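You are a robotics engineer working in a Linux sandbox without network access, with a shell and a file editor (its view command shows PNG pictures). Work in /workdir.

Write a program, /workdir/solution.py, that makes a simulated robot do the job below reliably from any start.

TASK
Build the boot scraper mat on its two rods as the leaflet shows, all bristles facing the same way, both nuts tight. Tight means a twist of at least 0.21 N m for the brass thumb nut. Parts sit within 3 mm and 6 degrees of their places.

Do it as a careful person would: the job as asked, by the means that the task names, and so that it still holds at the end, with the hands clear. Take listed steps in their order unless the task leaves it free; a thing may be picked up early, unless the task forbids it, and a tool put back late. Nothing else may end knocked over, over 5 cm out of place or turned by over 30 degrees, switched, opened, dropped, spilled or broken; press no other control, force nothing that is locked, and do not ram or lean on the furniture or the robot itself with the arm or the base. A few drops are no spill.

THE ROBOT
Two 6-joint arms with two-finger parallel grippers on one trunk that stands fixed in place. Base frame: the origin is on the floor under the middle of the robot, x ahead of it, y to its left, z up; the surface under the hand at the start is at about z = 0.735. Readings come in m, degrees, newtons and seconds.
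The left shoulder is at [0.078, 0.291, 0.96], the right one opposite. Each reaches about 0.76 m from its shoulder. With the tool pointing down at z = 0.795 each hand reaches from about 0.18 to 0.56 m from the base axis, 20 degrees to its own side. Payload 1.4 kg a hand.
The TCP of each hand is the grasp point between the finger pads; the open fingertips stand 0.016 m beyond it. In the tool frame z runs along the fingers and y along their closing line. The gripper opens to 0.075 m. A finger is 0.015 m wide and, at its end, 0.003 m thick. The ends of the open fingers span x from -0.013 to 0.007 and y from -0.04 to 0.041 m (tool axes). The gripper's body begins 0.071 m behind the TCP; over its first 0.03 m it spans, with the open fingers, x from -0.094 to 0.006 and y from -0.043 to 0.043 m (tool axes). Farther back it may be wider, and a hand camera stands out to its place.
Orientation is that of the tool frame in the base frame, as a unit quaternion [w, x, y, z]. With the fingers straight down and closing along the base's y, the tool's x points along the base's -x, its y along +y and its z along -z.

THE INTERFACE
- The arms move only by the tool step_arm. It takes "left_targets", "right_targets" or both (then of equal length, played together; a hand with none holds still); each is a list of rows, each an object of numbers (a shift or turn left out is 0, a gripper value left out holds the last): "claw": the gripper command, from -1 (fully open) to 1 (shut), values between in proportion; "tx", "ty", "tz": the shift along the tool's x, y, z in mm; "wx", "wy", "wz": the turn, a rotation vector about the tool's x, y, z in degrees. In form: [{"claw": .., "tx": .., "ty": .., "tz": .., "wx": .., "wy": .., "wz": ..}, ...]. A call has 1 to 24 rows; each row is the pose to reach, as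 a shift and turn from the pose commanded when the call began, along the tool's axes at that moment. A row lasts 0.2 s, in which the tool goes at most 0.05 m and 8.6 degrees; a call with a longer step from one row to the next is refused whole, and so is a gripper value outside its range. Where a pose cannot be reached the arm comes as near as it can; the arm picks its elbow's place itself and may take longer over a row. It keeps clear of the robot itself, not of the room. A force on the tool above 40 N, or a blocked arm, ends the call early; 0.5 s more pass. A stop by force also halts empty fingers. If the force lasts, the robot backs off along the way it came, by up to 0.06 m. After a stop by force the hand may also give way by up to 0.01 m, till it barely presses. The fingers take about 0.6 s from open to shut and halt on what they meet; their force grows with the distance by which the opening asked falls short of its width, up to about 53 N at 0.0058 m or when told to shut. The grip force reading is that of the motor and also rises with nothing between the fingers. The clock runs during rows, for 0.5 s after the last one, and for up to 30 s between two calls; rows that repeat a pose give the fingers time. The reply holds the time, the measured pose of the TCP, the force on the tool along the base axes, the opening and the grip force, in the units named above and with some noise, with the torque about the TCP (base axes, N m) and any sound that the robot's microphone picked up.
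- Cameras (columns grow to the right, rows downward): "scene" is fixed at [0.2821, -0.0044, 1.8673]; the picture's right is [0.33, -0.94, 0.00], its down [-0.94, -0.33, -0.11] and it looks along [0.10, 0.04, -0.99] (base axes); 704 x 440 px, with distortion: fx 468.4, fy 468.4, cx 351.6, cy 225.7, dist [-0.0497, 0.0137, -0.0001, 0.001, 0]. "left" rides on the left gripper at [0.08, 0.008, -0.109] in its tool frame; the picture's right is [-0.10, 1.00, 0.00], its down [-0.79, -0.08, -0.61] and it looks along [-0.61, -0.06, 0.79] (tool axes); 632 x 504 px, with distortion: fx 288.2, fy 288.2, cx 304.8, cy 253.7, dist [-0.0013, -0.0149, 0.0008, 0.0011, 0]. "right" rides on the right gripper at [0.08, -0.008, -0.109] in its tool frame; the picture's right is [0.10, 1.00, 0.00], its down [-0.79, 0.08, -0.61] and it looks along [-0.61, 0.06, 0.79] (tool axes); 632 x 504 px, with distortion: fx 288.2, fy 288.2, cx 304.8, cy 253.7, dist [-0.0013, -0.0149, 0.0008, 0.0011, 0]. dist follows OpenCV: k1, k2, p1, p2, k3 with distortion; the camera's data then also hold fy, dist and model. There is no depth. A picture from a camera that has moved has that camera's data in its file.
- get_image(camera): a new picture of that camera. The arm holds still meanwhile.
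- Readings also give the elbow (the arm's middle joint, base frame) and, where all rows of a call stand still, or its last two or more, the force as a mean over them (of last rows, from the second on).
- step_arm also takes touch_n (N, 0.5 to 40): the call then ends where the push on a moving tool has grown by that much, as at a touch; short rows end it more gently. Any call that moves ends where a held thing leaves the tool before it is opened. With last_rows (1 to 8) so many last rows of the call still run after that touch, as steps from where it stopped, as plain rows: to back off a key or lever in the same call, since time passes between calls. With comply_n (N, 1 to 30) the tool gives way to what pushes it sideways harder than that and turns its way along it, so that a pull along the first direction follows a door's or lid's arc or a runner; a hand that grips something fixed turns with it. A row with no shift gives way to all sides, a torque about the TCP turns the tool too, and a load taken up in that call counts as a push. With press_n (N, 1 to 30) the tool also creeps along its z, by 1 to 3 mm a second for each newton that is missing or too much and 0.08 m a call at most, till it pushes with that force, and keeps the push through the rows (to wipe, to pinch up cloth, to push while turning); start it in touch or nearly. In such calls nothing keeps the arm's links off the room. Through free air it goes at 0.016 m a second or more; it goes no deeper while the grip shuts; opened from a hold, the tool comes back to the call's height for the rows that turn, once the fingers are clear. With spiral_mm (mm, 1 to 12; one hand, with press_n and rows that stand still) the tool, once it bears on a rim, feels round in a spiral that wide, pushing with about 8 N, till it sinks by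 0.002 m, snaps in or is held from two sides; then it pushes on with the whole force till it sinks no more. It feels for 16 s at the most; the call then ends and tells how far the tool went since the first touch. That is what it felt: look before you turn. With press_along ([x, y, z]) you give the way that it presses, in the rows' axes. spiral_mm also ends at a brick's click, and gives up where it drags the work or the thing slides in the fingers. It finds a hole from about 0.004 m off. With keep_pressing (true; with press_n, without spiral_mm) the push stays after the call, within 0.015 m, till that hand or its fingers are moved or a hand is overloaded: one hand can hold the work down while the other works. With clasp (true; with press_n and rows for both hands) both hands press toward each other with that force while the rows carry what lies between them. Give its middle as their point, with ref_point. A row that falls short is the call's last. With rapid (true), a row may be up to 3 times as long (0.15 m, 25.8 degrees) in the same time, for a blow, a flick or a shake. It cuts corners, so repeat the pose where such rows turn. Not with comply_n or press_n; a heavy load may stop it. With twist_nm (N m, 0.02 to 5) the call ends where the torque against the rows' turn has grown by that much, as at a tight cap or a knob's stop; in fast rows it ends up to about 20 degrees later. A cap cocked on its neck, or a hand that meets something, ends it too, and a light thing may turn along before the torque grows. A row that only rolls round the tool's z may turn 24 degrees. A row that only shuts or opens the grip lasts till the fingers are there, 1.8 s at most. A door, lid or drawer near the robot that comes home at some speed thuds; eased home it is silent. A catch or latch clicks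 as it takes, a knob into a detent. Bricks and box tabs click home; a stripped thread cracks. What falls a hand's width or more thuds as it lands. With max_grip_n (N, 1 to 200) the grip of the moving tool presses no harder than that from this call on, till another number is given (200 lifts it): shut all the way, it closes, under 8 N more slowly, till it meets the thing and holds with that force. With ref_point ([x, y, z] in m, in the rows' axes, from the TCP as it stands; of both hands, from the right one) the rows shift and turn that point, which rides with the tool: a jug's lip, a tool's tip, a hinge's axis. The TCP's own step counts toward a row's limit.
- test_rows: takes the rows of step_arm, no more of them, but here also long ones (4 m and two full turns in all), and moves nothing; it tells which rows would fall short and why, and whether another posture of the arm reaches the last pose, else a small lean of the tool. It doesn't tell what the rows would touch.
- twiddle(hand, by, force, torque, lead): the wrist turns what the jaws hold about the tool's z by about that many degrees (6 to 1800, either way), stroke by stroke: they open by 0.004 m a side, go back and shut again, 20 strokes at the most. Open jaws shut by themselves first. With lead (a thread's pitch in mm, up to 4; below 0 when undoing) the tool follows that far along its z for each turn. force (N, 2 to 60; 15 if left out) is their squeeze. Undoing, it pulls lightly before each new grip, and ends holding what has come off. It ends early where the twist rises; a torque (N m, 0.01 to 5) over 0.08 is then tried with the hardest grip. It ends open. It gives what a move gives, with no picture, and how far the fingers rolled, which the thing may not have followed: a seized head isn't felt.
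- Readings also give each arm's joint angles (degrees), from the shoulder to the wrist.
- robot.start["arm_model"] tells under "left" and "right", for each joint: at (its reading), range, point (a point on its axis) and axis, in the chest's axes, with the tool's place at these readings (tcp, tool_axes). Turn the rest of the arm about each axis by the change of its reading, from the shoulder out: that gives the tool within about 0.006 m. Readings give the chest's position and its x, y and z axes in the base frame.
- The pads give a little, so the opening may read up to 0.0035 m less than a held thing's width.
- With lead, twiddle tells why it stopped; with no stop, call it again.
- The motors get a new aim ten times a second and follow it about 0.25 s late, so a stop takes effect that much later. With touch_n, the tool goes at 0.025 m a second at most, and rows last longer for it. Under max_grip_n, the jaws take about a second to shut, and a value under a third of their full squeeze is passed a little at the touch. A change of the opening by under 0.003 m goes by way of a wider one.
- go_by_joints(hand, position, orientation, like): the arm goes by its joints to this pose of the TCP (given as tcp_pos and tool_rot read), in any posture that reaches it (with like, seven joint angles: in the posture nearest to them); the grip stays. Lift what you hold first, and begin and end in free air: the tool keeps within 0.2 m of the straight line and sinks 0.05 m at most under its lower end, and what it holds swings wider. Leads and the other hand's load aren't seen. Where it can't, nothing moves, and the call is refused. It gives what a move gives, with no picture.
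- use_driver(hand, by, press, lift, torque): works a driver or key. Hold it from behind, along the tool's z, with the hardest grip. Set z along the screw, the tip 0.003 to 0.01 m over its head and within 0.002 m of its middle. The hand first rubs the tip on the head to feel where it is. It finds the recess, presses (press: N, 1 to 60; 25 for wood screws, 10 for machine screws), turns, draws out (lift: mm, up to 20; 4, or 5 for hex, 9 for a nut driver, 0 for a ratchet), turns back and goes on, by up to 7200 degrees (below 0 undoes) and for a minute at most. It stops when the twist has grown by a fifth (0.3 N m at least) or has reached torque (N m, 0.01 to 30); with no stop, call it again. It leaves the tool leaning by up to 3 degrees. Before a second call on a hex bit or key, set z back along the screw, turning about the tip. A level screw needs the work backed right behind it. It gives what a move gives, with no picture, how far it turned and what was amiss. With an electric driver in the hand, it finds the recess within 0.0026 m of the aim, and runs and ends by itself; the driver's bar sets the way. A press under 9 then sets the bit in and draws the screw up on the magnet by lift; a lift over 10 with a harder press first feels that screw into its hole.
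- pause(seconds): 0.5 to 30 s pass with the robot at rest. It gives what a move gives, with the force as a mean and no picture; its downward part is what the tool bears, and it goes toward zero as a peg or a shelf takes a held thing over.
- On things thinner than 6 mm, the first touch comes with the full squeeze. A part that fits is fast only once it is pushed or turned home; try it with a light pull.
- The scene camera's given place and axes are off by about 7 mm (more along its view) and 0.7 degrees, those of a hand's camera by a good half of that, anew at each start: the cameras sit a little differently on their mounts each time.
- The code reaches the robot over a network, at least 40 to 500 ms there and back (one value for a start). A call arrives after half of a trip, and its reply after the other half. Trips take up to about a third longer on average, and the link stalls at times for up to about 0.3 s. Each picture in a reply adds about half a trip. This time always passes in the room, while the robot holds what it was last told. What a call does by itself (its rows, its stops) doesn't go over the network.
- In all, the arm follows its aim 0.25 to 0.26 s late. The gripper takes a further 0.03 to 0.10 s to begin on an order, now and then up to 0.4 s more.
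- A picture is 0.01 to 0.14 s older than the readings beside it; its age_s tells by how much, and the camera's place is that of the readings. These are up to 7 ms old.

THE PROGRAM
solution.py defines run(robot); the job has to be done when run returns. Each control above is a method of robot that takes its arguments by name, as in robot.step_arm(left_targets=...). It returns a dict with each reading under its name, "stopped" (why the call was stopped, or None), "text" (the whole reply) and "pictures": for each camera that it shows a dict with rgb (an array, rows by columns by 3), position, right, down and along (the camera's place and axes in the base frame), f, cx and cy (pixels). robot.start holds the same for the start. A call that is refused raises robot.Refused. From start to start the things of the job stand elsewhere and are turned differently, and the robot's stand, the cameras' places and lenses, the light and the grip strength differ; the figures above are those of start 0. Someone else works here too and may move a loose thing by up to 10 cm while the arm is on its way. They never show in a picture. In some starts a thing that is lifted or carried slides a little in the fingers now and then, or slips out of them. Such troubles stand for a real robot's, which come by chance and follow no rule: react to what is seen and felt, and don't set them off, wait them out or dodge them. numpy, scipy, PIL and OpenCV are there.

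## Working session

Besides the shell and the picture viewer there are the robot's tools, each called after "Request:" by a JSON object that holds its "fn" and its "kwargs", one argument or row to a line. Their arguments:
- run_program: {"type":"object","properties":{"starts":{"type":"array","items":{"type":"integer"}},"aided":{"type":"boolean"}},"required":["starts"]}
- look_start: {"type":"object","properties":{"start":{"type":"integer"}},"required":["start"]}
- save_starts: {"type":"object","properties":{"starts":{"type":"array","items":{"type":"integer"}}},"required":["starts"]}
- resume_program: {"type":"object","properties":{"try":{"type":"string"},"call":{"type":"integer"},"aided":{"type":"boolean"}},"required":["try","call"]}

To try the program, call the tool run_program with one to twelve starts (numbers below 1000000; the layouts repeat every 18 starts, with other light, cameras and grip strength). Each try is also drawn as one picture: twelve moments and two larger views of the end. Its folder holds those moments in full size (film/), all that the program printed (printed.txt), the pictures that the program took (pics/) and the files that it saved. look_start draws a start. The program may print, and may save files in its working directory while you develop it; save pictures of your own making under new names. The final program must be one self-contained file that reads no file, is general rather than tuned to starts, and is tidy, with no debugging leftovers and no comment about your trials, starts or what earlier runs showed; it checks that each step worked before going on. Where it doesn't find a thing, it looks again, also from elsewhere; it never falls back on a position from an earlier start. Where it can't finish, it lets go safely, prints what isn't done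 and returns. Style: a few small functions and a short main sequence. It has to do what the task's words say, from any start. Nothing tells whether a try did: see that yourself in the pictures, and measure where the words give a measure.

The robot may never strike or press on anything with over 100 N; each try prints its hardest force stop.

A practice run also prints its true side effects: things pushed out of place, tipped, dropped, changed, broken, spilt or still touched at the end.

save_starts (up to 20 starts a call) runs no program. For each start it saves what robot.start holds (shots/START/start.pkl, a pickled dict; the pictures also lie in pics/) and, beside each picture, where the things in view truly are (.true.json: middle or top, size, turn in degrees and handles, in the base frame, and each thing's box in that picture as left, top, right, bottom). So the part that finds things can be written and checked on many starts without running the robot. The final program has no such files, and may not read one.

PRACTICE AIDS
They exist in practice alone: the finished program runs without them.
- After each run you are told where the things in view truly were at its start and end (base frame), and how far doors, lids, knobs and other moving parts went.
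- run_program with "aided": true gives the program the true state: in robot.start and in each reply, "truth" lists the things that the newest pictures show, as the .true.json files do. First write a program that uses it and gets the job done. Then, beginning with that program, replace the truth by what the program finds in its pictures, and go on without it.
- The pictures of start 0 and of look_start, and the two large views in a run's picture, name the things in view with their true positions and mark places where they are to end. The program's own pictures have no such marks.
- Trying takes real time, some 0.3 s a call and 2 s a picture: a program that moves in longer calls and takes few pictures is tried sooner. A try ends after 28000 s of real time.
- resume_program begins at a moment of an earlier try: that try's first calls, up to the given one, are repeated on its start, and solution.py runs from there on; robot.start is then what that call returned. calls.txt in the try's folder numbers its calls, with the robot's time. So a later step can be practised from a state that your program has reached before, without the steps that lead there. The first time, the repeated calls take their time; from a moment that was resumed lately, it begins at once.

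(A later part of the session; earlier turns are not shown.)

```bash
cd /workdir && cat src/b_view.py src/c_model.py src/d_parts.py
```

```text
# ---------------------------------------------------------------- pictures

EDGE_NOISE = 0.8


def ramp(value, low, high):
    """0 at low, 1 at high."""
    return np.clip((value - low) / (high - low), 0, 1)


def colour_maps(rgb, white):
    """How much each pixel looks like each material, judged against the board's colour."""
    tone = np.log((rgb + 3) / (white + 3)).astype(np.float32)
    light, red, yellow = tone[..., 1], tone[..., 0] - tone[..., 1], tone[..., 1] - tone[..., 2]
    wood, golden = ramp(red, 0.12, 0.2) * ramp(red, 0.75, 0.6), yellow - red
    return {'board': ramp(red, 0.17, 0.09) * ramp(light, -0.75, -0.3) * ramp(yellow, -0.12, -0.03) * ramp(yellow, 0.25, 0.13),
            'dark': wood * ramp(golden, 0.05, -0.04) * ramp(light, -0.25, -0.5),
            'light': wood * ramp(golden, -0.04, 0.03) * ramp(golden, 0.25, 0.15) * ramp(light, -1.4, -1.0),
            'coir': wood * ramp(golden, 0.12, 0.22) * ramp(golden, 0.7, 0.5),
            'brass': ramp(golden, 0.4, 0.6),
            'black': ramp(red, 0.22, 0.12) * ramp(yellow, 0.3, 0.15) * ramp(light, -0.75, -1.1)}


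def given_pose(picture):
    pose = shift(*picture['position'])
    pose[:3, :3] = Rotation.from_matrix(np.c_[picture['right'], picture['down'], picture['along']]).as_matrix()
    return pose


class View:
    """A picture, the pose of its camera, and what stands in its way: balls and blocks."""

    def __init__(self, picture, pose, white=None, balls=np.zeros((0, 4)), blocks=()):
        self.picture, self.pose, self.balls, self.blocks = picture, pose, balls, list(blocks)
        self.rgb = cv2.GaussianBlur(picture['rgb'].astype(np.float32), (0, 0), 0.6)
        self.white = self.board_colour() if white is None else white
        self.maps = colour_maps(cv2.GaussianBlur(self.rgb, (0, 0), 0.7), self.white)

    def board_colour(self):
        """The board is the brighter part of what shows where it should lie."""
        points = RNG.uniform((-0.18, -0.3, 0), (0.1, 0.3, 0), (3000, 3))
        colours = self.sample(self.rgb, self.project(points[None, self.sees(points) | (np.arange(3000) == 0)]))[0]
        return np.median(colours[colours[:, 1] >= np.percentile(colours[:, 1], 50)], axis=0)

    def behind(self, blocks):
        view = copy(self)
        view.blocks = blocks
        return view

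    @property
    def eye(self):
        return self.pose[:3, 3]

    def project(self, points):
        local = (points - self.eye) @ self.pose[:3, :3]
        depth = np.maximum(local[..., 2], 1e-3)
        x, y = local[..., 0] / depth, local[..., 1] / depth
        lens = self.picture
        k1, k2, p1, p2, k3 = lens['dist']
        r2 = np.minimum(x * x + y * y, 2.8)
        bulge = 1 + r2 * (k1 + r2 * (k2 + r2 * k3))
        return np.stack([lens['f'] * (x * bulge + 2 * p1 * x * y + p2 * (r2 + 2 * x * x)) + lens['cx'],
                         lens['fy'] * (y * bulge + 2 * p2 * x * y + p1 * (r2 + 2 * y * y)) + lens['cy']], -1)

    def sample(self, image, pixels, smooth=cv2.INTER_LINEAR):
        return cv2.remap(image, pixels.astype(np.float32), None, smooth, borderMode=cv2.BORDER_REPLICATE)

    def framed(self, points, border=4):
        pixels = self.project(points)
        inside = (pixels > border) & (pixels < np.array(self.rgb.shape[1::-1]) - border)
        return inside.all(-1) & ((points - self.eye) @ self.pose[:3, 2] > 0.02)

    def sees(self, points, blocks=()):
        return self.framed(points) & ~hidden(self.eye, points, self.balls, self.blocks + list(blocks))

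    def edges(self, shape, pose):
        """The part of a shape's outline that shows, and the size of a pixel at each of its points."""
        edge = outline(shape, (inv(pose) @ self.pose)[:3, 3])
        own = blocks_of([body for body in shape if isinstance(body, Box)], pose)
        points = place(pose, edge.points)
        shown = self.sees(points, own)
        return Outline(*(field[shown] for field in edge)), norm(points[shown] - self.eye, axis=1) / self.picture['f']

    def contrast(self, edge, pixel, poses, width):
        """For each pose, how well the outline parts the shape's colours from their surroundings."""
        reach = edge.outward * (pixel * width)[:, None]
        inner, outer = (self.project(place(poses, edge.points + side * reach)) for side in (-1, 1))
        score = np.zeros(inner.shape[:-1], np.float32)
        for colour in set(edge.colour) - {''}:
            own = edge.colour == colour
            image = cv2.GaussianBlur(self.maps.get(colour, self.rgb), (0, 0), width / 2)
            step = self.sample(image, inner[:, own]) - self.sample(image, outer[:, own])
            score[:, own] = step if colour in self.maps else np.tanh(norm(step, axis=-1) / 40)
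        return score @ edge.weight

    def trace(self, points, outward, span):
        """The sharpest change of colour near each outline point: its pixel, its normal, whether it is clear."""
        pixels = self.project(points)
        normal = unit(self.project(points + 1e-4 * outward) - pixels)
        offsets = np.arange(-span - 1, span + 1.1, 0.5)
        line = pixels[:, None] + normal[:, None] * offsets[:, None]
        along = (normal[:, ::-1] * [1, -1])[:, None]
        profile = sum(self.sample(self.rgb, line + k * along, cv2.INTER_CUBIC) for k in (-1, 0, 1)) / 3
        slope = norm(profile[:, 2:] - profile[:, :-2], axis=2)
        peaks = slope[:, 1:-1] * (slope[:, 1:-1] >= np.maximum(slope[:, :-2], slope[:, 2:]))
        best = (peaks * np.exp(-(offsets[2:-2] / span) ** 2)).argmax(1)
        before, top, after = (slope[np.arange(len(best)), best + k] for k in range(3))
        offset = offsets[best + 2] + np.clip(0.25 * (before - after) / np.minimum(before - 2 * top + after, -1e-6), -0.5, 0.5)
        return pixels + normal * offset[:, None], normal, peaks[np.arange(len(best)), best] > 5


def hidden(eye, points, balls, blocks):
    """Whether a ball or a block lies between the eye and each point."""
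    rays, lengths = unit(points - eye), norm(points - eye, axis=1)
    centres = balls[:, :3] - eye
    ahead = rays @ centres.T
    depth = (balls[:, 3] * 1.1 + 0.001) ** 2 - (centres ** 2).sum(1) + ahead ** 2
    ball = (depth > 0) & (ahead > 0) & (ahead - np.sqrt(abs(depth)) < lengths[:, None])
    covered = (ball & (norm(centres, axis=1) > balls[:, 3] + 0.02)).any(1)
    for pose, half, radius in blocks:
        half = half + [0.9 * radius, 0.9 * radius, 0]
        start, local = (eye - pose[:3, 3]) @ pose[:3, :3], rays @ pose[:3, :3] + 1e-9
        near, far = np.sort([(side * (half - 0.0004) - start) / local for side in (1, -1)], 0)
        covered |= (near.max(1) < np.minimum(far.min(1), lengths - 0.001)) & (far.min(1) > 0)
    return covered


def doubt(across, up, tilt, yaw):
    """How far a pose may be off: a matrix that turns unit noise into steps."""
    return np.diag([across, across, up, tilt, tilt, yaw]) + 1e-6 * np.eye(6)


def narrowed(spread, other):
    """What is left of two doubts about the same pose."""
    return inv(np.linalg.cholesky(inv(spread @ spread.T) + inv(other @ other.T))).T


def search(views, shape, pose, spread, widths=(8, 5, 3, 2), tries=300):
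    """Finds a shape's pose within about spread by trying ever nearer ones."""
    best, scatter = np.zeros(spread.shape[1]), np.eye(spread.shape[1])
    for width in widths:
        seen = [(view, *view.edges(shape, pose @ to_pose(spread @ best))) for view in views]
        for _ in range(3):
            steps = np.vstack([best, RNG.multivariate_normal(best, scatter, tries)])
            poses = pose @ to_pose(steps @ spread.T)
            scores = sum(view.contrast(edge, pixel, poses, width) for view, edge, pixel in seen) - 0.5 * (steps ** 2).sum(1)
            good = steps[np.argsort(-scores)[:tries // 12]]
            best, scatter = good[0], (good - good[0]).T @ (good - good[0]) / len(good) + 0.15 * scatter
    return pose @ to_pose(spread @ best)


Fit = namedtuple('Fit', 'pose spread support slopes misses')
NUDGE = np.array([1e-5] * 3 + [1e-3] * 3)


def refine(views, shape, prior, spread, pose=None, spans=(2.5, 2, 1.5)):
    """Lays a shape's outline on the edges in the pictures, keeping it within about spread of the prior pose.

    Gives the pose, its spread, the share of the outline that met an edge, and the misses left with their slopes."""
    pose = prior if pose is None else pose
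    nudges = to_pose(np.vstack([np.zeros(6), np.diag(NUDGE)]))
    stiffness = inv(np.linalg.cholesky(spread @ spread.T))
    for span in spans:
        edges = [(view, view.edges(shape, pose)[0]) for view in views]
        found = [(view, edge, *view.trace(place(pose, edge.points), edge.outward @ pose[:3, :3].T, span))
                 for view, edge in edges if len(edge.points)]
        if not found:
            return Fit(pose, spread, 0.0, np.zeros((6, 6)), np.zeros(6))
        weight = np.concatenate([edge.weight * clear for _, edge, _, _, clear in found])
        for _ in range(4):
            miss = np.hstack([((view.project(place(pose @ nudges, edge.points)) - pixels) * normal).sum(-1)
                              for view, edge, pixels, normal, _ in found])
            trust = weight / np.sqrt(1 + (miss[0] / (0.25 * span)) ** 2) / EDGE_NOISE
            slopes, misses = ((miss[1:] - miss[0]) * trust).T / NUDGE, miss[0] * trust
            system = np.vstack([slopes, stiffness])
            step = np.linalg.lstsq(system, -np.r_[misses, stiffness @ to_step(inv(prior) @ pose)], rcond=None)[0]
            pose = pose @ to_pose(step)
    support = weight @ (abs(miss[0]) < 0.8) / sum(edge.weight.sum() for _, edge, *_ in found)
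    basis, brief = np.linalg.qr(np.vstack([slopes, np.zeros((6, 6))]))
    return Fit(pose, inv(np.linalg.qr(system, 'r')), support, brief, basis[:-6].T @ (misses + slopes @ step))


def match(views, shape, pose):
    """The mean step in colour across a shape's outline, from 0 to 1, and how much of the outline shows."""
    seen = [(view, *view.edges(shape, pose)) for view in views]
    shown = sum(edge.weight[edge.colour != ''].sum() for _, edge, _ in seen)
    return sum(view.contrast(edge, pixel, pose[None], 2)[0] for view, edge, pixel in seen) / max(shown, 1), shown


CELL = 0.0025
GROUND = np.stack(np.meshgrid(np.arange(-0.38, 0.24, CELL), np.arange(-0.7, 0.7, CELL), 0.01, indexing='ij'), -1)[:, :, 0]


def top_view(views):
    """The views' colour maps laid on the board's plane and blended, the nearer and steeper ones counting more."""
    plan, total = {}, 1e-3
    for view in views:
        coarse = GROUND[2::4, 2::4]
        rays = view.eye - coarse
        worth = view.sees(coarse.reshape(-1, 3)).reshape(coarse.shape[:2]) * rays[..., 2] ** 2 / norm(rays, axis=2) ** 4
        worth = cv2.resize(cv2.erode(worth, np.ones((2, 2))), GROUND.shape[1::-1]).astype(np.float32)
        pixels, total = view.project(GROUND), total + worth
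        plan = {colour: plan.get(colour, 0) + worth * view.sample(image, pixels) for colour, image in view.maps.items()}
    return {colour: image / total for colour, image in plan.items()}


def likely_places(plan, shape, yaws, count):
    """The poses at which the top view looks most like the shape."""
    size = int(max(norm(pose[:2, 3]) + norm(half[:2]) + radius for pose, half, radius in blocks_of(shape)) / CELL) + 9
    window = np.stack(np.meshgrid(*[np.arange(-size, size + 1) * CELL] * 2, 0, indexing='ij'), -1)[:, :, 0]
    scores = []
    for yaw in yaws:
        gaps = {}
        for body in (body for body in shape if body.half):
            (pose, half, radius), = blocks_of([body], turn(2, yaw))
            gap = norm(np.maximum(abs(place(inv(pose), window)) - half, 0)[..., :2], axis=2) - radius
            gaps[body.colour] = np.minimum(gaps.get(body.colour, 1), gap)
        nearest = np.min(list(gaps.values()), axis=0)
        rim = (nearest > 0.006) & (nearest < 0.018)
        scores.append(sum(cv2.filter2D(plan[colour], -1, (gap <= 0) / (gap <= 0).sum() - rim / rim.sum())
                          for colour, gap in gaps.items()) / len(gaps))
    best, which = np.max(scores, axis=0), np.argmax(scores, axis=0)
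    peaks = np.argwhere((best == cv2.dilate(best, np.ones((9, 9)))) & (best > 0.1))
    peaks = sorted(map(tuple, peaks), key=lambda peak: -best[peak])[:count]
    return [shift(*GROUND[peak][:2]) @ turn(2, yaws[which[peak]]) for peak in peaks]


# ---------------------------------------------------------------- where an arm truly is

Sighting = namedtuple('Sighting', 'read camera slopes misses')

OFFSETS, FLEX, MOUNT, STAND = (slice(k, k + 6) for k in range(0, 24, 6))
USUAL_FLEX = np.array([0, 0.08, -0.05, 0.33, 0.5, 0])
JOINT_PLAY = np.array([0.08, 0.1, 0.1, 0.12, 0.12, 0.15])


def read_pose(reply, name):
    pose = shift(*reply[name + '_tcp_pos'])
    pose[:3, :3] = Rotation.from_quat(np.roll(reply[name + '_tool_rot'], -1)).as_matrix()
    return pose


class Model:
    """Tells an arm's true poses from its readings, and learns that from sightings of the fixture.

    Its terms are the joints' offsets, their flex under gravity, the camera's mount and the fixture's stand."""

    def __init__(self, name, start):
        self.side = 1 if name == 'left' else -1
        self.foot = shift(0.06, 0.3 * self.side, 0.96)
        self.lens = self.given_lens = inv(read_pose(start, name)) @ given_pose(start['pictures'][name])
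        self.fixture = shift(0.45, 0, BOARD_LEVEL)
        self.terms, self.sightings = np.zeros(24), []
        self.prior = np.diag([1, 1, 1, 2, 2.5, 3.5] + [0.01, 0.06, 0.12, 0.25, 0.5, 0.5] + [0.0] * 12)
        self.prior[MOUNT, MOUNT], self.prior[STAND, STAND] = doubt(0.003, 0.006, 0.35, 0.35), doubt(0.03, 0.002, 0.05, 1)
        self.spread = self.prior

    @property
    def stand(self):
        """The foot of the arm in the fixture's frame."""
        return inv(self.fixture @ to_pose(self.terms[STAND])) @ self.foot

    @property
    def mount(self):
        """The camera in the tool's frame."""
        return self.lens @ to_pose(self.terms[MOUNT])

    def error(self, joints, terms=None):
        """How far the true joint angles lie from the read ones."""
        terms = self.terms if terms is None else terms
        return terms[..., OFFSETS] + (terms[..., FLEX] + USUAL_FLEX) * gravity_torques(joints)

    def tool(self, joints):
        return self.stand @ link_frames(joints)[-1]

    def solve(self, tool):
        return solve_joints(inv(self.stand) @ tool)

    def room(self, joints):
        """How many degrees the joints are from the nearest end of their range."""
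        read = (joints - self.terms[OFFSETS]) * [-self.side, 1, 1, 1, self.side, -self.side] + READ_ZERO
        return np.nan_to_num(np.minimum(read - READ_RANGE[0], READ_RANGE[1] - read).min(-1), nan=-99)

    def camera(self, read, terms):
        stand = inv(self.fixture @ to_pose(terms[..., STAND])) @ self.foot
        return stand @ link_frames(read + self.error(read, terms))[-1] @ self.lens @ to_pose(terms[..., MOUNT])

    def expect(self, read):
        """The camera's pose, and how far the fixture may seem off from there: in all, and by the joints' play."""
        poses = self.camera(read, self.terms + np.vstack([np.zeros(24), 1e-3 * np.eye(24)]))
        slopes = to_step(poses[0] @ inv(poses[1:])).T / 1e-3
        play = np.hstack([slopes[:, OFFSETS] * JOINT_PLAY, slopes[:, MOUNT] @ doubt(2e-4, 2e-4, 0.03, 0.03)])
        return poses[0], np.hstack([slopes @ self.spread, play]), play

    def learn(self, read, camera, fit):
        """Adds a sighting, given the fit of the fixture as seen from camera."""
        blur = fit.slopes @ self.expect(read)[2]
        weight = inv(np.linalg.cholesky(np.eye(6) + blur @ blur.T))
        self.sightings.append(Sighting(read, inv(fit.pose) @ camera, weight @ fit.slopes, weight @ fit.misses))
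        self.adjust()

    def learn_mount(self, pictures):
        """Finds how the camera sits from where the open fingers show in its pictures."""
        views = [View(picture, self.lens, np.full(3, 140.0)) for picture in pictures]
        spread = to_step(self.lens @ to_pose(1e-3 * self.prior[MOUNT, MOUNT].T) @ inv(self.lens)).T / 1e-3
        shape = finger_edges(FULL_OPENING)
        fit = refine(views, shape, np.eye(4), spread, search(views, shape, np.eye(4), spread))
        DEBUG('mount', round(fit.support, 2), (to_step(inv(self.lens) @ inv(fit.pose) @ self.lens) * 1e3)[:3].round(1), (self.terms[MOUNT] * 1e3)[:3].round(1))
        if fit.support > 0.65:
            self.lens, self.terms[MOUNT] = inv(fit.pose) @ self.lens, 0
            about_tips = inv(self.lens) @ to_pose(1e-3 * doubt(0.0006, 0.0006, 0.35, 0.35)) @ self.lens
            self.prior[MOUNT, MOUNT] = to_step(about_tips).T / 1e-3
            self.adjust()

    def adjust(self):
        """Solves the terms anew from all sightings."""
        seen = Sighting(*map(np.array, zip(*self.sightings)))
        for _ in range(4):
            terms = self.terms + np.vstack([np.zeros(24), 1e-4 * np.eye(24)])
            drift = seen.camera @ inv(self.camera(seen.read, terms[:, None]))
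            misses = seen.misses + (seen.slopes @ to_step(drift)[..., None])[..., 0]
            misses = (misses / np.sqrt(1 + (misses[0] ** 2).sum(1, keepdims=True) / 25)).reshape(25, -1)
            system = np.vstack([(misses[1:] - misses[0]).T / 1e-4, inv(self.prior)])
            self.terms = self.terms - np.linalg.lstsq(system, np.r_[misses[0], inv(self.prior) @ self.terms], rcond=None)[0]
        self.spread = inv(np.linalg.qr(system, 'r'))


# ---------------------------------------------------------------- the parts

Kind = namedtuple('Kind', 'name count shape height width long waist bite')

HOLE = 0.0045
SLAT = Kind('slat', 3, [BASE] + [Round((0, y, 0.0174), HOLE, 0, '') for y in (ROD_Y, -ROD_Y)], 0.018, 0.036, True, 0.011, 0.008)
BAR = Kind('bristle bar', 3, [Box((0.0047, 0, 0.011), (0.0133, 0.1346, 0.0109), 'light'),
                              Box((-0.018, 0, 0.0108), (0.0094, 0.1313, 0.0085), 'coir')]
           + [Round((0, y, 0.0219), HOLE, 0, '') for y in (ROD_Y, -ROD_Y)], 0.022, 0.046, True, 0.012, 0.009)
SPACER = Kind('spacer', 8, [Round((0, 0, 0.0078), 0.01175, 0.0074, 'black'), Round((0, 0, 0.0155), HOLE, 0, '')],
              0.016, 0.024, False, 0.0095, 0.007)
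WASHER = Kind('washer', 2, [Round((0, 0, 0.001), 0.01175, 0.001, 'any'), Round((0, 0, 0.002), 0.0043, 0, '')],
              0.002, 0.024, False, 0.001, 0.006)
NUT = Kind('nut', 2, [Round((0, 0, 0.0105), 0.0147, 0.0045, 'brass'), Round((0, 0, 0.015), 0.0035, 0, '')],
           0.015, 0.03, False, 0.0105, 0.007)
KINDS = (BAR, SLAT, SPACER, NUT, WASHER)
CRADLE = [BASE] + RAILS + STOPS


class Part:
    """A part, with its pose: the origin is under its middle, a long part lies along y, bristles to -x."""

    def __init__(self, kind, pose):
        self.kind, self.pose, self.placed = kind, pose, False

    def blocks(self):
        return blocks_of(self.kind.shape, self.pose)

    def balls(self):
        """Balls that fill it, in its own frame."""
        if self.kind.long:
            middle = 0.018 - self.kind.width / 2
            return np.vstack([beads((middle + x, -0.125, self.kind.height / 2), (middle + x, 0.125, self.kind.height / 2),
                                    self.kind.height / 2, 14) for x in np.array([-0.5, 0.5]) * (self.kind.width - self.kind.height)])
        radius = min(self.kind.height / 2, 0.006)
        rim = place(turn(2, np.arange(0, 360, 45)), np.array([[self.kind.width / 2 - radius, 0, self.kind.height / 2]]))[:, 0]
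        return np.c_[rim, np.full(8, radius)]


def ground_under(point):
    """The height of what lies under a point: a peg, the board or the table."""
    if min(norm(point[:2] - peg.middle[:2]) for peg in PEGS) < 0.008:
        return 0.012
    return 0.0 if (abs(point[:2] - BOARD.middle[:2]) < BOARD.half[:2]).all() else TABLE_Z


def resting(kind, pose, bias=0.0):
    """The pose with which a part lies at that place; a long one may tip over the board's edge, the sooner for bias."""
    level = shift(*pose[:2, 3]) @ turn(2, heading(pose))
    if not kind.long:
        return shift(z=ground_under(pose[:3, 3])) @ level
    middle, half = kind.shape[0][:2]
    sole = np.array(list(product(np.linspace(-half[0], half[0], 5), np.linspace(-half[1], half[1], 28), [0])))
    ground = [ground_under(point) for point in place(level @ shift(middle[0]), sole)]
    height, across, along = linprog([1, bias, 0], -np.c_[np.ones(len(sole)), sole[:, :2]], np.negative(ground), bounds=(None, None)).x
    return level @ shift(middle[0], 0, height) @ turn(1, -np.degrees(across)) @ turn(0, np.degrees(along)) @ shift(-middle[0])


def fit_lying(views, kind, guess, across):
    """Fits a part that lies within about that distance of the guess."""
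    rough = np.diag([across, across, 0.003, 1.5, 3, 400 * across]) if kind.long else doubt(across, 0.001, 1, 0)
    fine = np.diag([0.004, 0.004, 0.002, 1, 3, 2]) if kind.long else doubt(0.004, 0.001, 1, 0)
    fits = []
    for bias in (-0.006, 0.006):
        if not fits or not np.allclose(resting(kind, guess, bias), resting(kind, guess, -bias), atol=0.02):
            pose = search(views, kind.shape, resting(kind, guess, bias), rough, (5, 3, 2), 150)
            fits.append(refine(views, kind.shape, resting(kind, pose, bias), fine, pose))
    return max(fits, key=lambda fit: fit.support)


def best_views(views, kind, pose, count):
    """The views that show most of a part."""
    def worth(view):
        edge, pixel = view.edges(kind.shape, pose)
        return (edge.weight / pixel).sum() * (1 + unit(view.eye - pose[:3, 3])[2])
    return sorted(views, key=worth, reverse=True)[:count]


def find_parts(views, kind, count, known):
    """Finds up to count parts of a kind that lie about, apart from the known parts."""
    yaws = np.arange(0, 360 if kind is BAR else 180, 5) if kind.long else [0]
    guesses = [shift(*peg.middle) for peg in PEGS] if kind is WASHER else likely_places(top_view(views), kind.shape, yaws, count + 4)
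    taken = blocks_of(CRADLE) + [block for part in known for block in part.blocks()]
    found = []
    for guess in guesses:
        chosen = best_views(views, kind, resting(kind, guess), 4)
        fit = fit_lying(chosen, kind, guess, 0.002 if kind is WASHER else 0.008)
        contrast, shown = match(chosen, kind.shape, fit.pose)
        found.append((contrast * fit.support * (shown > 20), Part(kind, fit.pose), contrast, fit.support))
    parts = []
    for merit, part, contrast, support in sorted(found, key=lambda entry: -entry[0]):
        clear = gap_to_blocks(place_balls(part.pose, part.balls()), taken) > -0.45 * min(kind.height, 0.012)
        DEBUG(kind.name, round(merit, 2), round(contrast, 2), round(support, 2), clear, (to_step(part.pose) * [1e3, 1e3, 1e3, 1, 1, 1]).round(1))
        if merit > 0.25 and clear and len(parts) < count:
            parts.append(part)
            taken += part.blocks()
    return parts
```

```bash
cd /workdir && cat src/e_arm.py src/f_cell.py src/g_survey.py src/h_pick.py src/i_thread.py
```

```text
# ---------------------------------------------------------------- moving an arm

ROW_KEYS = ('tx', 'ty', 'tz', 'wx', 'wy', 'wz')
# A dying shake frees the joints from their friction, so that they come to rest where they are told.
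SHAKE = np.outer([(1 - k / 12) * (1 if k % 4 < 2 else -1) for k in range(13)], [0.5, 1.4, -1.4, 0.8, 0.8, 0.8])


def paced(waypoints, metres, degrees):
    """Joint angles along a path, so close that the tool goes and turns no more than given between them."""
    rows = []
    for start, end in zip(waypoints, waypoints[1:]):
        fine = np.linspace(start, end, 41)
        tools = link_frames(fine)[-1]
        steps = to_step(inv(tools[:-1]) @ tools[1:])
        cost = np.max([norm(steps[:, :3], axis=1) / metres, norm(steps[:, 3:], axis=1) / degrees,
                       abs(np.diff(fine, axis=0)).max(1) / (1.3 * degrees)], axis=0) + 1e-9
        cost = np.r_[0, np.cumsum(cost)]
        shares = np.interp(np.linspace(0, cost[-1], int(cost[-1]) + 2)[1:], cost, np.linspace(0, 1, 41))
        rows.extend(start + np.outer(shares, end - start))
    return np.array(rows)


def between(start, end, count):
    """Poses on the straight way from start to end."""
    return start @ to_pose(np.outer(np.linspace(0, 1, count), to_step(inv(start) @ end)))


class Arm:
    """One arm. Joint angles are true ones, apart from those named read and aim."""

    def __init__(self, robot, name):
        self.robot, self.name, self.model = robot, name, Model(name, robot.start)
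        self.other = self.white = self.load = self.hold = None
        self.claw = -1.0
        self.note(robot.start)
        self.aim = self.read

    def note(self, reply):
        self.read = solve_joints(inv(self.model.foot) @ read_pose(reply, self.name))
        self.opening = reply[self.name + '_grip_width']
        self.reply = reply
        if self.load:
            self.load.pose = self.tool @ self.hold

    @property
    def joints(self):
        return self.read + self.model.error(self.read)

    @property
    def tool(self):
        return self.model.tool(self.joints)

    def balls(self, joints=None, opening=None, cargo=None):
        """The balls that fill the links, and those that fill the hand with its cargo."""
        frames = [self.model.stand @ frame for frame in link_frames(self.joints if joints is None else joints)]
        hand = hand_balls(self.opening if opening is None else opening)
        hand = hand if cargo is None else np.vstack([hand, cargo])
        links = np.concatenate([place_balls(frames[k], balls) for k, balls in LINK_BALLS.items()], -2)
        return links, place_balls(frames[-1], hand)

    def cargo(self):
        """The balls of what it holds, in the tool's frame."""
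        return place_balls(self.hold, self.load.balls()) if self.load else np.zeros((0, 4))

    def send(self, aims, **options):
        """Plays rows, given as joint angles to be read; tells why the arm stopped early, if it did."""
        for first in range(0, len(aims), 24):
            batch = aims[first:first + 24]
            steps = to_step(inv(link_frames(self.aim)[-1]) @ link_frames(batch)[-1]) * [1000, 1000, 1000, 1, 1, 1]
            rows = [dict(zip(ROW_KEYS, step), claw=self.claw) for step in steps.tolist()]
            reply = self.robot.step_arm(**{self.name + '_targets': rows}, **options)
            self.note(reply)
            self.other.note(reply)
            self.aim = self.read if reply['stopped'] else batch[-1]
            TRACE(self, batch, options, reply)
            if reply['stopped']:
                return reply['stopped']
        return None

    def follow(self, waypoints, metres=0.035, degrees=7.0, shake=0.0, **options):
        """Goes by the joints through the waypoints, and at the last one shakes by that much."""
        waypoints = np.atleast_2d(waypoints)
        aims = paced([self.aim, *(waypoints - self.model.error(waypoints - self.model.error(waypoints)))], metres, degrees)
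        return self.send(np.vstack([aims, aims[-1] + (shake * SHAKE if shake else np.zeros((1, 6)))]), **options)

    def settle(self, waypoints, **options):
        """Goes to a place in free air, and takes note of how far from its aim the arm rests."""
        stopped = self.follow(waypoints, shake=1.0, **options)
        self.aim = self.aim + 0.8 * (self.read - self.aim)
        return stopped

    def way_to(self, tool, start=None):
        """The joint angles along the straight way to a tool pose."""
        start = self.tool if start is None else start
        return self.model.solve(between(start, tool, int(norm((tool - start)[:3, 3]) / 0.01) + 3))

    def open(self, opening, **options):
        self.claw = float(np.clip(1 - 2 * opening / FULL_OPENING, -1, 1))
        self.send(np.array([self.aim]), **options)


# ---------------------------------------------------------------- the cell: both arms and what stands round them

FIXTURE = [BOARD] + CRADLE + RODS
FURNITURE = [Box((0, 0, TABLE_Z - 0.2), (1, 1.5, 0.2), ''), Box((0.455, 0, 0), (0.3, 1.5, 0.05), ''),
             Box((0.475, 0, 0), (0.3, 1.5, 0.26), '')]
ROBOT = [Box((0.045, 0, 0.868), (0.12, 0.46, 0.028), ''), Box((-0.04, 0, 1.0), (0.08, 0.07, 1.0), '')]
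ROBOT_BALLS = np.array([[0.06, y, 0.925, 0.055] for y in (0.3, -0.3)])
PARKED = np.array([35, -25, 15, 75, 0, 0])


class Cell:
    def __init__(self, robot):
        self.robot, self.parts = robot, []
        self.arms = left, right = Arm(robot, 'left'), Arm(robot, 'right')
        left.other, right.other = right, left
        self.unseen = [Box((0, 0, 0), (1.5, 1.5, ROD_TOP + 0.02), '')]

    def part_blocks(self, *without):
        held = [arm.load for arm in self.arms]
        return [block for part in self.parts if part not in without and part not in held for block in part.blocks()]

    def gaps(self, arm, joints, opening=None, cargo=None, without=(), alone=False):
        """For each set of joint angles, the least distance from the arm and its cargo to anything else."""
        links, hand = arm.balls(joints, opening, arm.cargo() if cargo is None else cargo)
        base = arm.model.stand @ inv(arm.model.foot)
        room = blocks_of(FIXTURE + PEGS + FURNITURE) + blocks_of(ROBOT, base) + self.part_blocks(*without)
        whole = np.concatenate([links, hand], -2)
        own = np.minimum(gap_to_balls(hand, links[:, :7]), gap_to_balls(hand, place_balls(base, ROBOT_BALLS)))
        gaps = np.min([gap_to_blocks(whole, room), gap_to_blocks(hand, blocks_of(self.unseen)), own - 0.005], axis=0)
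        if not alone:
            gaps = np.minimum(gaps, gap_to_balls(whole, np.vstack(arm.other.balls(cargo=arm.other.cargo()))) - 0.012)
        ahead = place(inv(arm.model.stand), links[:, -1, :3])
        folded = (ahead[:, :2] * np.c_[np.cos(np.radians(joints[:, 0])), np.sin(np.radians(joints[:, 0]))]).sum(1) < 0.08
        return np.where(folded, -1, gaps)

    def route(self, arm, goal, margin=0.018, **options):
        """Waypoints by which the arm gets to the goal clear of everything, or None."""
        ends = np.array([arm.joints, goal])
        end_gaps = self.gaps(arm, ends, **options)

        def free(start, end):
            joints = np.linspace(start, end, int(abs(end - start).max() / 2.5) + 2)
            relaxed = (end_gaps - 0.001 + 0.0008 * abs(joints[:, None] - ends).max(2)).min(1)
            return (self.gaps(arm, joints, **options) >= np.minimum(margin, relaxed)).all()

        if free(*ends):
            return ends[1:]
        nodes = ends[0] + RNG.uniform(-0.1, 1.1, (400, 1)) * (ends[1] - ends[0]) + RNG.normal(0, 1, (400, 6)) * RNG.uniform(5, 40, (400, 1))
        nodes = nodes[arm.model.room(nodes) > 4]
        nodes = np.vstack([ends, nodes[self.gaps(arm, nodes, **options) > margin][:120]])
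        cost = 8 + norm((nodes[:, None] - nodes) * [1.3, 1.3, 1, 0.7, 0.7, 0.5], axis=2) ** 1.1
        checked = set()
        for _ in range(200):
            before = dijkstra(cost, indices=1, return_predecessors=True)[1]
            if before[0] < 0:
                break
            path = [0]
            while path[-1] != 1:
                path.append(before[path[-1]])
            for edge in zip(path, path[1:]):
                if edge not in checked and not free(*nodes[list(edge)]):
                    cost[edge] = cost[edge[::-1]] = 0
                    break
                checked.add(edge)
            else:
                return nodes[path[1:]]
        return None

    def travel(self, arm, goal, settle=False, **options):
        """Takes the arm to the goal, parking the other one if that is in the way."""
        path = self.route(arm, goal, **options) if self.gaps(arm, goal[None], **options) >= self.gaps(
            arm, goal[None], alone=True, **options).clip(max=0.012) else None
        if path is None and not arm.other.load:
            self.park(arm.other)
            path = self.route(arm, goal, **options)
        if path is None:
            raise Failed(f'no free way for the {arm.name} arm')
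        stopped = arm.settle(path) if settle else arm.follow(path)
        if stopped:
            raise Failed(f'the {arm.name} arm was stopped: {stopped}')

    def park(self, arm):
        goal = PARKED * [arm.model.side, 1, 1, 1, 1, 1]
        path = self.route(arm, goal) if abs(arm.joints - goal).max() > 8 else None
        if path is not None:
            arm.follow(path)

    # ------------------------------------------------------------ looking

    def landmarks(self):
        return FIXTURE + [body._replace(middle=part.pose[:3, 3] + body.middle)
                          for part in self.parts if part.placed for body in part.kind.shape if body.half]

    def screens(self, *without):
        """What may hide a part from a camera, apart from the arms."""
        return blocks_of(CRADLE + RODS) + [block for part in self.parts if part not in without for block in part.blocks()]

    def snap(self, arm):
        """A view from the arm's camera, posed as the arm's model expects it."""
        picture = self.robot.get_image(camera=arm.name)['pictures'][arm.name]
        read = solve_joints(inv(arm.model.foot) @ given_pose(picture) @ inv(arm.model.given_lens))
        return self.view_of(arm, picture, read, arm.other.joints, arm.other.opening, arm.opening)

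    def view_of(self, arm, picture, read, other_joints, other_opening, opening):
        own = np.vstack(arm.balls(read + arm.model.error(read), opening))
        other = np.vstack(arm.other.balls(other_joints, other_opening)) + [0, 0, 0, 0.0005]
        view = View(picture, arm.model.expect(read)[0], arm.white, np.vstack([own, other]),
                    blocks_of(ROBOT, arm.model.stand @ inv(arm.model.foot)))
        view.taken = arm, picture, read, other_joints, other_opening, opening
        return view

    def fix(self, view, learn=True):
        """The view with its camera's pose corrected by the fixture's edges in it."""
        arm, _, read = view.taken[:3]
        spread, shape = arm.model.expect(read)[1], self.landmarks()
        screened = view.behind(view.blocks + [block for part in self.parts if not part.placed for block in part.blocks()])
        pose = search([screened], shape, np.eye(4), spread, (8, 5, 3, 2) if len(arm.model.sightings) < 5 else (3, 2), 200)
        fit = refine([screened], shape, np.eye(4), spread, pose)
        DEBUG('fix', arm.name, round(fit.support, 2), (to_step(fit.pose) * [1e3, 1e3, 1e3, 1, 1, 1]).round(1))
        if fit.support > 0.4:
            camera = inv(fit.pose) @ view.pose
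            if learn:
                arm.model.learn(read, view.pose, fit)
                view = self.view_of(*view.taken)
            view.pose = camera
        SHOW('fix', [view.behind(screened.blocks)], shape, np.eye(4))
        return view

    def look(self, arm):
        return self.fix(self.snap(arm))

    def viewpoints(self, arm, target, near, far):
        """Joint angles that bring the target into the open half of the picture, and the cameras' poses there."""
        count = 8000
        tools = pointing(RNG.uniform(-120, 120, count), RNG.uniform(-30, 70, count)) @ turn(2, RNG.uniform(-100, 100, count))
        spots = unit(RNG.uniform((-0.45, -0.55, 1), (0.45, -0.25, 1), (count, 3))) * RNG.uniform(near, far, (count, 1))
        tools[:, :3, 3] = target - (tools[:, :3, :3] @ place(arm.model.mount, spots)[..., None])[..., 0]
        joints = arm.model.solve(tools)
        usable = arm.model.room(joints) > 7
        return joints[usable], tools[usable] @ arm.model.mount

    def first_free(self, arm, joints, merits, margin):
        """The best of the joint angles that are clear of everything, or None."""
        ranked = joints[np.argsort(-merits)[:900]]
        for first in range(0, len(ranked), 100):
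            free = ranked[first:first + 100][self.gaps(arm, ranked[first:first + 100]) > margin]
            if len(free):
                return free[0]
        return None

    def look_down(self, arm, target, near=0.3, far=0.48):
        """A view of the target from as steeply above as may be, in a posture unlike the earlier ones."""
        joints, cameras = self.viewpoints(arm, target, near, far)
        earlier = np.array([sighting.read for sighting in arm.model.sightings] + [arm.read])
        merits = unit(cameras[:, :3, 3] - target)[:, 2] + 0.003 * norm(joints[:, None] - earlier, axis=2).min(1).clip(max=60)
        goal = self.first_free(arm, joints, merits - 0.001 * norm(joints - arm.joints, axis=1), 0.025)
        if goal is None:
            return []
        self.travel(arm, goal)
        return [self.look(arm)]


# ---------------------------------------------------------------- getting to know the place

def find_fixture(cell, arm):
    """Looks for the base slat in its cradle, and gives the arm's model its first sighting."""
    model = arm.model
    for swing in (0, -20, 40, -35, 50):
        arm.follow(arm.joints + [swing * model.side, 0, 0, 0, 0, 0])
        view, found = cell.snap(arm), []
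        read = view.taken[2]
        spread = model.expect(read)[1]
        for guess in likely_places(top_view([view]), CRADLE, np.arange(-12, 13, 3), 3):
            pose = search([view], FIXTURE, guess, narrowed(spread, doubt(0.008, 0.01, 10, 3)), (12, 7, 4, 2))
            found.append(refine([view], FIXTURE, guess, spread, pose))
        DEBUG('fixture', arm.name, [(round(fit.support, 2), (to_step(fit.pose) * [1e3, 1e3, 1e3, 1, 1, 1]).round(1)) for fit in found])
        fit = max(found, key=lambda fit: fit.support, default=None)
        if fit and fit.support > 0.5:
            SHOW('first', [view], FIXTURE, fit.pose)
            model.fixture = model.fixture @ shift(*fit.pose[:2, 3])
            model.learn(read, view.pose, fit)
            view.pose = inv(fit.pose) @ view.pose
            arm.white = view.board_colour()
            return view
    raise Failed('the base slat with its rods was not found')


def survey_targets(side):
    return np.array([(0, 0, 0.05), (-0.15, 0.12 * side, 0), (-0.05, 0.33 * side, 0), (-0.04, 0.48 * side, 0),
                     (0.06, 0.1 * side, 0), (0, -0.05 * side, 0.1)])


def calibrate(cell):
    """Lifts the hands, learns where both arms truly are, and gives the views taken meanwhile."""
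    for arm in cell.arms:
        arm.follow(arm.joints + [0, -10, 0, 0, 0, 0])
    views = [find_fixture(cell, arm) for arm in cell.arms]
    for arm in cell.arms:
        cell.park(arm.other)
        for target in survey_targets(arm.model.side):
            views += cell.look_down(arm, target)
        arm.model.learn_mount([view.picture for view in views if view.taken[0] is arm])
    cell.unseen = []
    return [cell.fix(cell.view_of(*view.taken), learn=False) for view in views]


def take_stock(cell, views):
    """Replaces the loose parts by those that the views show."""
    cell.parts = [part for part in cell.parts if part.placed or part in (arm.load for arm in cell.arms)]
    for kind in KINDS:
        screened = [view.behind(view.blocks + cell.screens()) for view in views]
        cell.parts += find_parts(screened, kind, kind.count - sum(part.kind is kind for part in cell.parts), cell.parts)


# ---------------------------------------------------------------- picking up and putting down

Grasp = namedtuple('Grasp', 'merit arm part grip opening')

PAD_REAR = np.array([(0.007, 0, 0.016), (0.007, 0, -0.02)])
PAD_FRONT = np.array([(0.007, 0, 0.016), (-0.004, 0, 0.016), (-0.02, 0, 0), (-0.039, 0, -0.02)])
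ABOVE, HOVER = 0.075, 0.035
OVER_TIP = 0.011


class Lost(Failed):
    """A part is not where it was thought to be."""


def pinch(kind, lean):
    """The tool in the frame of a part that it holds from above, by the part's waist."""
    tool = pointing(0, lean)
    edges = [place(tool, edge) for edge in (PAD_REAR, PAD_FRONT)]
    height = edges[0][0, 2] + kind.bite
    return shift(-np.mean([np.interp(height, edge[:, 2], edge[:, 0]) for edge in edges]), 0, kind.waist - height) @ tool


def reach_merit(cell, arm, tools, heights, **options):
    """For each tool pose, raised by each of the heights, the least gap, or -1 where the joints have no room."""
    merits = np.full(len(tools), 0.06)
    for height in heights:
        joints = arm.model.solve(shift(z=height) @ tools)
        room = arm.model.room(joints)
        merits[room < 5] = -1
        alive = merits > 0
        if alive.any():
            gaps = cell.gaps(arm, joints[alive], alone=True, **options)
            merits[alive] = np.minimum(merits[alive], np.minimum(gaps, room[alive] / 2000))
    return merits


def rate_grips(cell, arm, part, grips):
    """The grasps that can be made with these grips, which are tool poses in the part's frame; best first."""
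    grasps = []
    for play, penalty in ((0.018, 0), (0.01, 0.003)):
        opening = part.kind.width + play
        merits = reach_merit(cell, arm, part.pose @ grips, (0.005, 0.025, 0.05, ABOVE), opening=opening,
                             cargo=np.zeros((0, 4)), without=[part])
        grasps += [Grasp(min(merit, 0.007) + 0.1 * merit - penalty, arm, part, grip, opening)
                   for merit, grip in zip(merits, grips) if merit > 0.002]
    return sorted(grasps, key=lambda grasp: -grasp.merit)


def round_grips(kind, leans):
    return np.array([turn(2, yaw) @ pinch(kind, lean) for lean in leans for yaw in range(0, 360, 10)]).reshape(-1, 4, 4)


def check_lying(cell, views, part):
    """Corrects a lying part's pose by the views, if they should show it."""
    views = [view.behind(view.blocks + cell.screens(part)) for view in views]
    if match(views, part.kind.shape, part.pose)[1] < 8:
        return
    fit = fit_lying(views, part.kind, part.pose, 0.003)
    contrast = match(views, part.kind.shape, fit.pose)[0]
    DEBUG('lying', part.kind.name, round(contrast, 2), round(fit.support, 2), (to_step(inv(part.pose) @ fit.pose) * [1e3, 1e3, 1e3, 1, 1, 1]).round(1))
    SHOW('lying', views, part.kind.shape, fit.pose, 0.15 if part.kind.long else 0.04)
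    if contrast * fit.support < 0.15:
        raise Lost(f'a {part.kind.name} has been moved')
    near = np.diag([0.002, 0.003, 0.001, 1, 2, 1]) if part.kind.long else doubt(0.002, 0.0005, 0.5, 0)
    moved = norm((fit.pose - part.pose)[:3, 3]) > 0.005
    part.pose = fit.pose if moved else refine(views, part.kind.shape, part.pose, near, fit.pose).pose


def close_on(arm, part, width, force):
    """Shuts the fingers on a part and checks that they hold it."""
    arm.open(0, max_grip_n=force)
    DEBUG('closed', part.kind.name, arm.opening, arm.reply[arm.name + '_grasp_force'])
    if not width - 0.006 < arm.opening < width + 0.003:
        return False
    arm.load, arm.hold = part, inv(arm.tool) @ part.pose
    return True


def pick(cell, grasp):
    _, arm, part, grip, opening = grasp
    arm.open(opening)
    cell.travel(arm, arm.model.solve(shift(z=ABOVE) @ part.pose @ grip))
    arm.settle(arm.way_to(shift(z=HOVER) @ part.pose @ grip))
    check_lying(cell, [cell.look(arm)], part)
    stopped = arm.follow(arm.way_to(part.pose @ grip), metres=0.01, shake=0.6)
    DEBUG('at grasp', (to_step(inv(part.pose @ grip) @ arm.tool) * [1e3, 1e3, 1e3, 1, 1, 1]).round(1), 'dz', ((arm.tool - part.pose @ grip)[2, 3] * 1e3).round(1))
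    held = not stopped and close_on(arm, part, part.kind.width, 200)
    if held:
        arm.hold[1, 3] = inv(grip)[1, 3]
    else:
        arm.open(opening)
    arm.follow(arm.way_to(shift(z=ABOVE) @ part.pose @ grip), metres=0.015)
    if not held:
        raise Lost(f'a {part.kind.name} was not grasped')


def let_go(arm, opening):
    arm.load = None
    arm.open(opening)


def put_down(cell, arm, pose):
    """Stands the part in the arm's hand at that pose."""
    part, tool = arm.load, pose @ inv(arm.hold)
    cell.travel(arm, arm.model.solve(shift(z=ABOVE) @ tool))
    arm.settle(arm.way_to(shift(z=0.02) @ tool))
    arm.follow(arm.way_to(shift(z=-0.001) @ tool), metres=0.007, shake=0.5)
    let_go(arm, part.kind.width + 0.02)
    part.pose = resting(part.kind, part.pose)
    arm.follow(arm.way_to(shift(z=ABOVE) @ tool), metres=0.015)


# ---------------------------------------------------------------- onto the rods

def rod_tips(seat):
    """The ends of the rods that go through a part seated there."""
    rods = [rod for rod in RODS if abs(rod.middle[1] - seat[1, 3]) < 0.1]
    return [Round((0, rod.middle[1], ROD_TOP - 0.0205), ROD_RADIUS, 0.02, 'any') for rod in rods]


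def over_rod(seat, height=OVER_TIP):
    return shift(*seat[:2, 3], ROD_TOP + height)


def watch(cell, arm, holder_eye, groups, screens):
    """Puts the arm's camera where it best tells the places of the groups of points, along with the holder's."""
    target = np.vstack(groups).mean(0)
    joints, cameras = cell.viewpoints(arm, target, 0.17, 0.4)
    free = np.flatnonzero(cell.gaps(arm, joints[:700]) > 0.02)[:160]
    joints, cameras = np.vstack([arm.joints, joints[free]]), np.vstack([[arm.tool @ arm.model.mount], cameras[free]])
    balls, costs = np.vstack(arm.other.balls()), []
    for camera in cameras:
        cost = 0
        for points in groups:
            local = place(inv(camera), points)
            shown = (abs(local[:, 0]) < 0.95 * local[:, 2]) & (abs(local[:, 1] + 0.47 * local[:, 2]) < 0.36 * local[:, 2])
            shown &= ~hidden(camera[:3, 3], points, balls, screens)
            sharpness = np.eye(3)
            for eye, share in ((camera[:3, 3], shown.mean()), (holder_eye, 0.15)):
                ray = points.mean(0) - eye
                sharpness = sharpness + share * (np.eye(3) - np.outer(ray, ray) / (ray @ ray)) / (ray @ ray)
            cost += np.trace(inv(sharpness)[:2, :2]) + 0.02 / (shown.mean() + 0.02)
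        costs.append(cost)
    costs = np.array(costs) * (1 + 0.001 * norm(joints - arm.joints, axis=1))
    for best in np.argsort(costs)[:6]:
        path = cell.route(arm, joints[best])
        if path is not None:
            DEBUG('watch', arm.name, len(free), best, costs[best].round(2), (cameras[best, :3, 3] - target).round(2), joints[best].round())
            return arm.follow(path) if best else None
    raise Failed('no place to watch from')


def watch_threading(cell, arm, seat):
    part = arm.load
    ring = place(turn(2, np.arange(0, 360, 45)), np.array([[1.0, 0, 0]]))[:, 0]
    if part.kind.long:
        groups = [place(part.pose, ring * 0.006 + [0, y, part.kind.height + 0.001]) for y in (ROD_Y, -ROD_Y)]
    else:
        groups = [place(part.pose, np.vstack([ring * (part.kind.width / 2 + 0.001) + [0, 0, z] for z in (0, part.kind.height)]))]
    depth = min(0.08, ROD_TOP - seat[2, 3])
    groups += [np.linspace((0, tip.middle[1], ROD_TOP), (0, tip.middle[1], ROD_TOP - depth), 8) for tip in rod_tips(seat)]
    screens = [block for part in cell.parts if part.placed or part is arm.load for block in part.blocks()]
    watch(cell, arm.other, (arm.tool @ arm.model.mount)[:3, 3], groups, screens)


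def measure_held(cell, arm, views, across):
    """Finds the held part in the views, within about that distance of where it should be, and notes how it is held."""
    part = arm.load
    views = [view.behind(view.blocks + cell.screens(part)) for view in views]
    spread = np.diag([across, across, across, 600 * across, 600 * across, 600 * across * part.kind.long + 1e-6])
    pose = search(views, part.kind.shape, part.pose, spread, (5, 3, 2) if across > 0.002 else (3, 2), 200)
    fit = refine(views, part.kind.shape, part.pose, spread, pose)
    contrast = match(views, part.kind.shape, fit.pose)[0]
    DEBUG('held', part.kind.name, round(contrast, 2), round(fit.support, 2), (to_step(inv(part.pose) @ fit.pose) * [1e3, 1e3, 1e3, 1, 1, 1]).round(1),
          'sd', (norm(fit.spread, axis=1) * [1e3, 1e3, 1e3, 1, 1, 1]).round(1), 'tilt', np.degrees(fit.pose[:2, 2]).round(1))
    SHOW('held', views, part.kind.shape, fit.pose, 0.16 if part.kind.long else 0.04)
    if fit.support < 0.3:
        raise Lost(f'the {part.kind.name} is not seen in the hand')
    part.pose, arm.hold = fit.pose, inv(arm.tool) @ fit.pose


def measure_rods(cell, views, seat):
    """Where the views put the rods' ends, as a correction of the fixture's frame."""
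    screens = [block for part in cell.parts for block in part.blocks()]
    views, tips = [view.behind(view.blocks + screens) for view in views], rod_tips(seat)
    fit = refine(views, tips, np.eye(4), doubt(0.0007, 0.0005, 0, 0.15 * (len(tips) - 1)), spans=(2, 1.5))
    DEBUG('rods', round(fit.support, 2), (to_step(fit.pose) * [1e3, 1e3, 1e3, 1, 1, 1]).round(1))
    return fit.pose


def upright(part, pose):
    """That pose, turned as the part is if that does not matter."""
    return pose if part.kind.long else pose @ turn(2, heading(part.pose))


def offset_from(part, goal):
    """How far the mouths of a part's holes are from those of the goal pose, across the rods."""
    holes = np.array([(0, ROD_Y, 0), (0, -ROD_Y, 0)]) * part.kind.long
    return norm((place(part.pose, holes) - place(goal, holes))[:, :2], axis=1).max()


def line_up(cell, arm, seat):
    """Brings the held part right over the rods' ends, as both cameras see it."""
    part = arm.load
    for attempt in range(4):
        views = [cell.look(arm), cell.look(arm.other)]
        measure_held(cell, arm, views, 0.0015 if attempt else 0.004)
        goal = upright(part, measure_rods(cell, views, seat) @ over_rod(seat))
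        first = offset_from(part, goal)
        DEBUG('offset', round(first * 1e3, 1), (to_step(inv(goal) @ part.pose) * [1e3, 1e3, 1e3, 1, 1, 1]).round(1))
        for _ in range(3):
            if offset_from(part, goal) < 0.0006 and abs(part.pose[2, :3] - goal[2, :3]).max() < 0.03:
                break
            arm.settle(arm.model.solve(goal @ inv(arm.hold)))
            DEBUG('   by readings', round(offset_from(part, goal) * 1e3, 1))
        if first < 0.0012:
            break
    return goal


def dip(arm, depth):
    """Lowers the hand by the shoulder alone: at this height that is straight down, and the other joints stay put."""
    radius = norm((inv(arm.model.stand) @ arm.load.pose)[:2, 3]) - 0.02
    return arm.send(arm.aim + np.outer(np.linspace(0, 1, 9)[1:], [0, np.degrees(depth / radius) + 0.5, 0, 0, 0, 0]))
```

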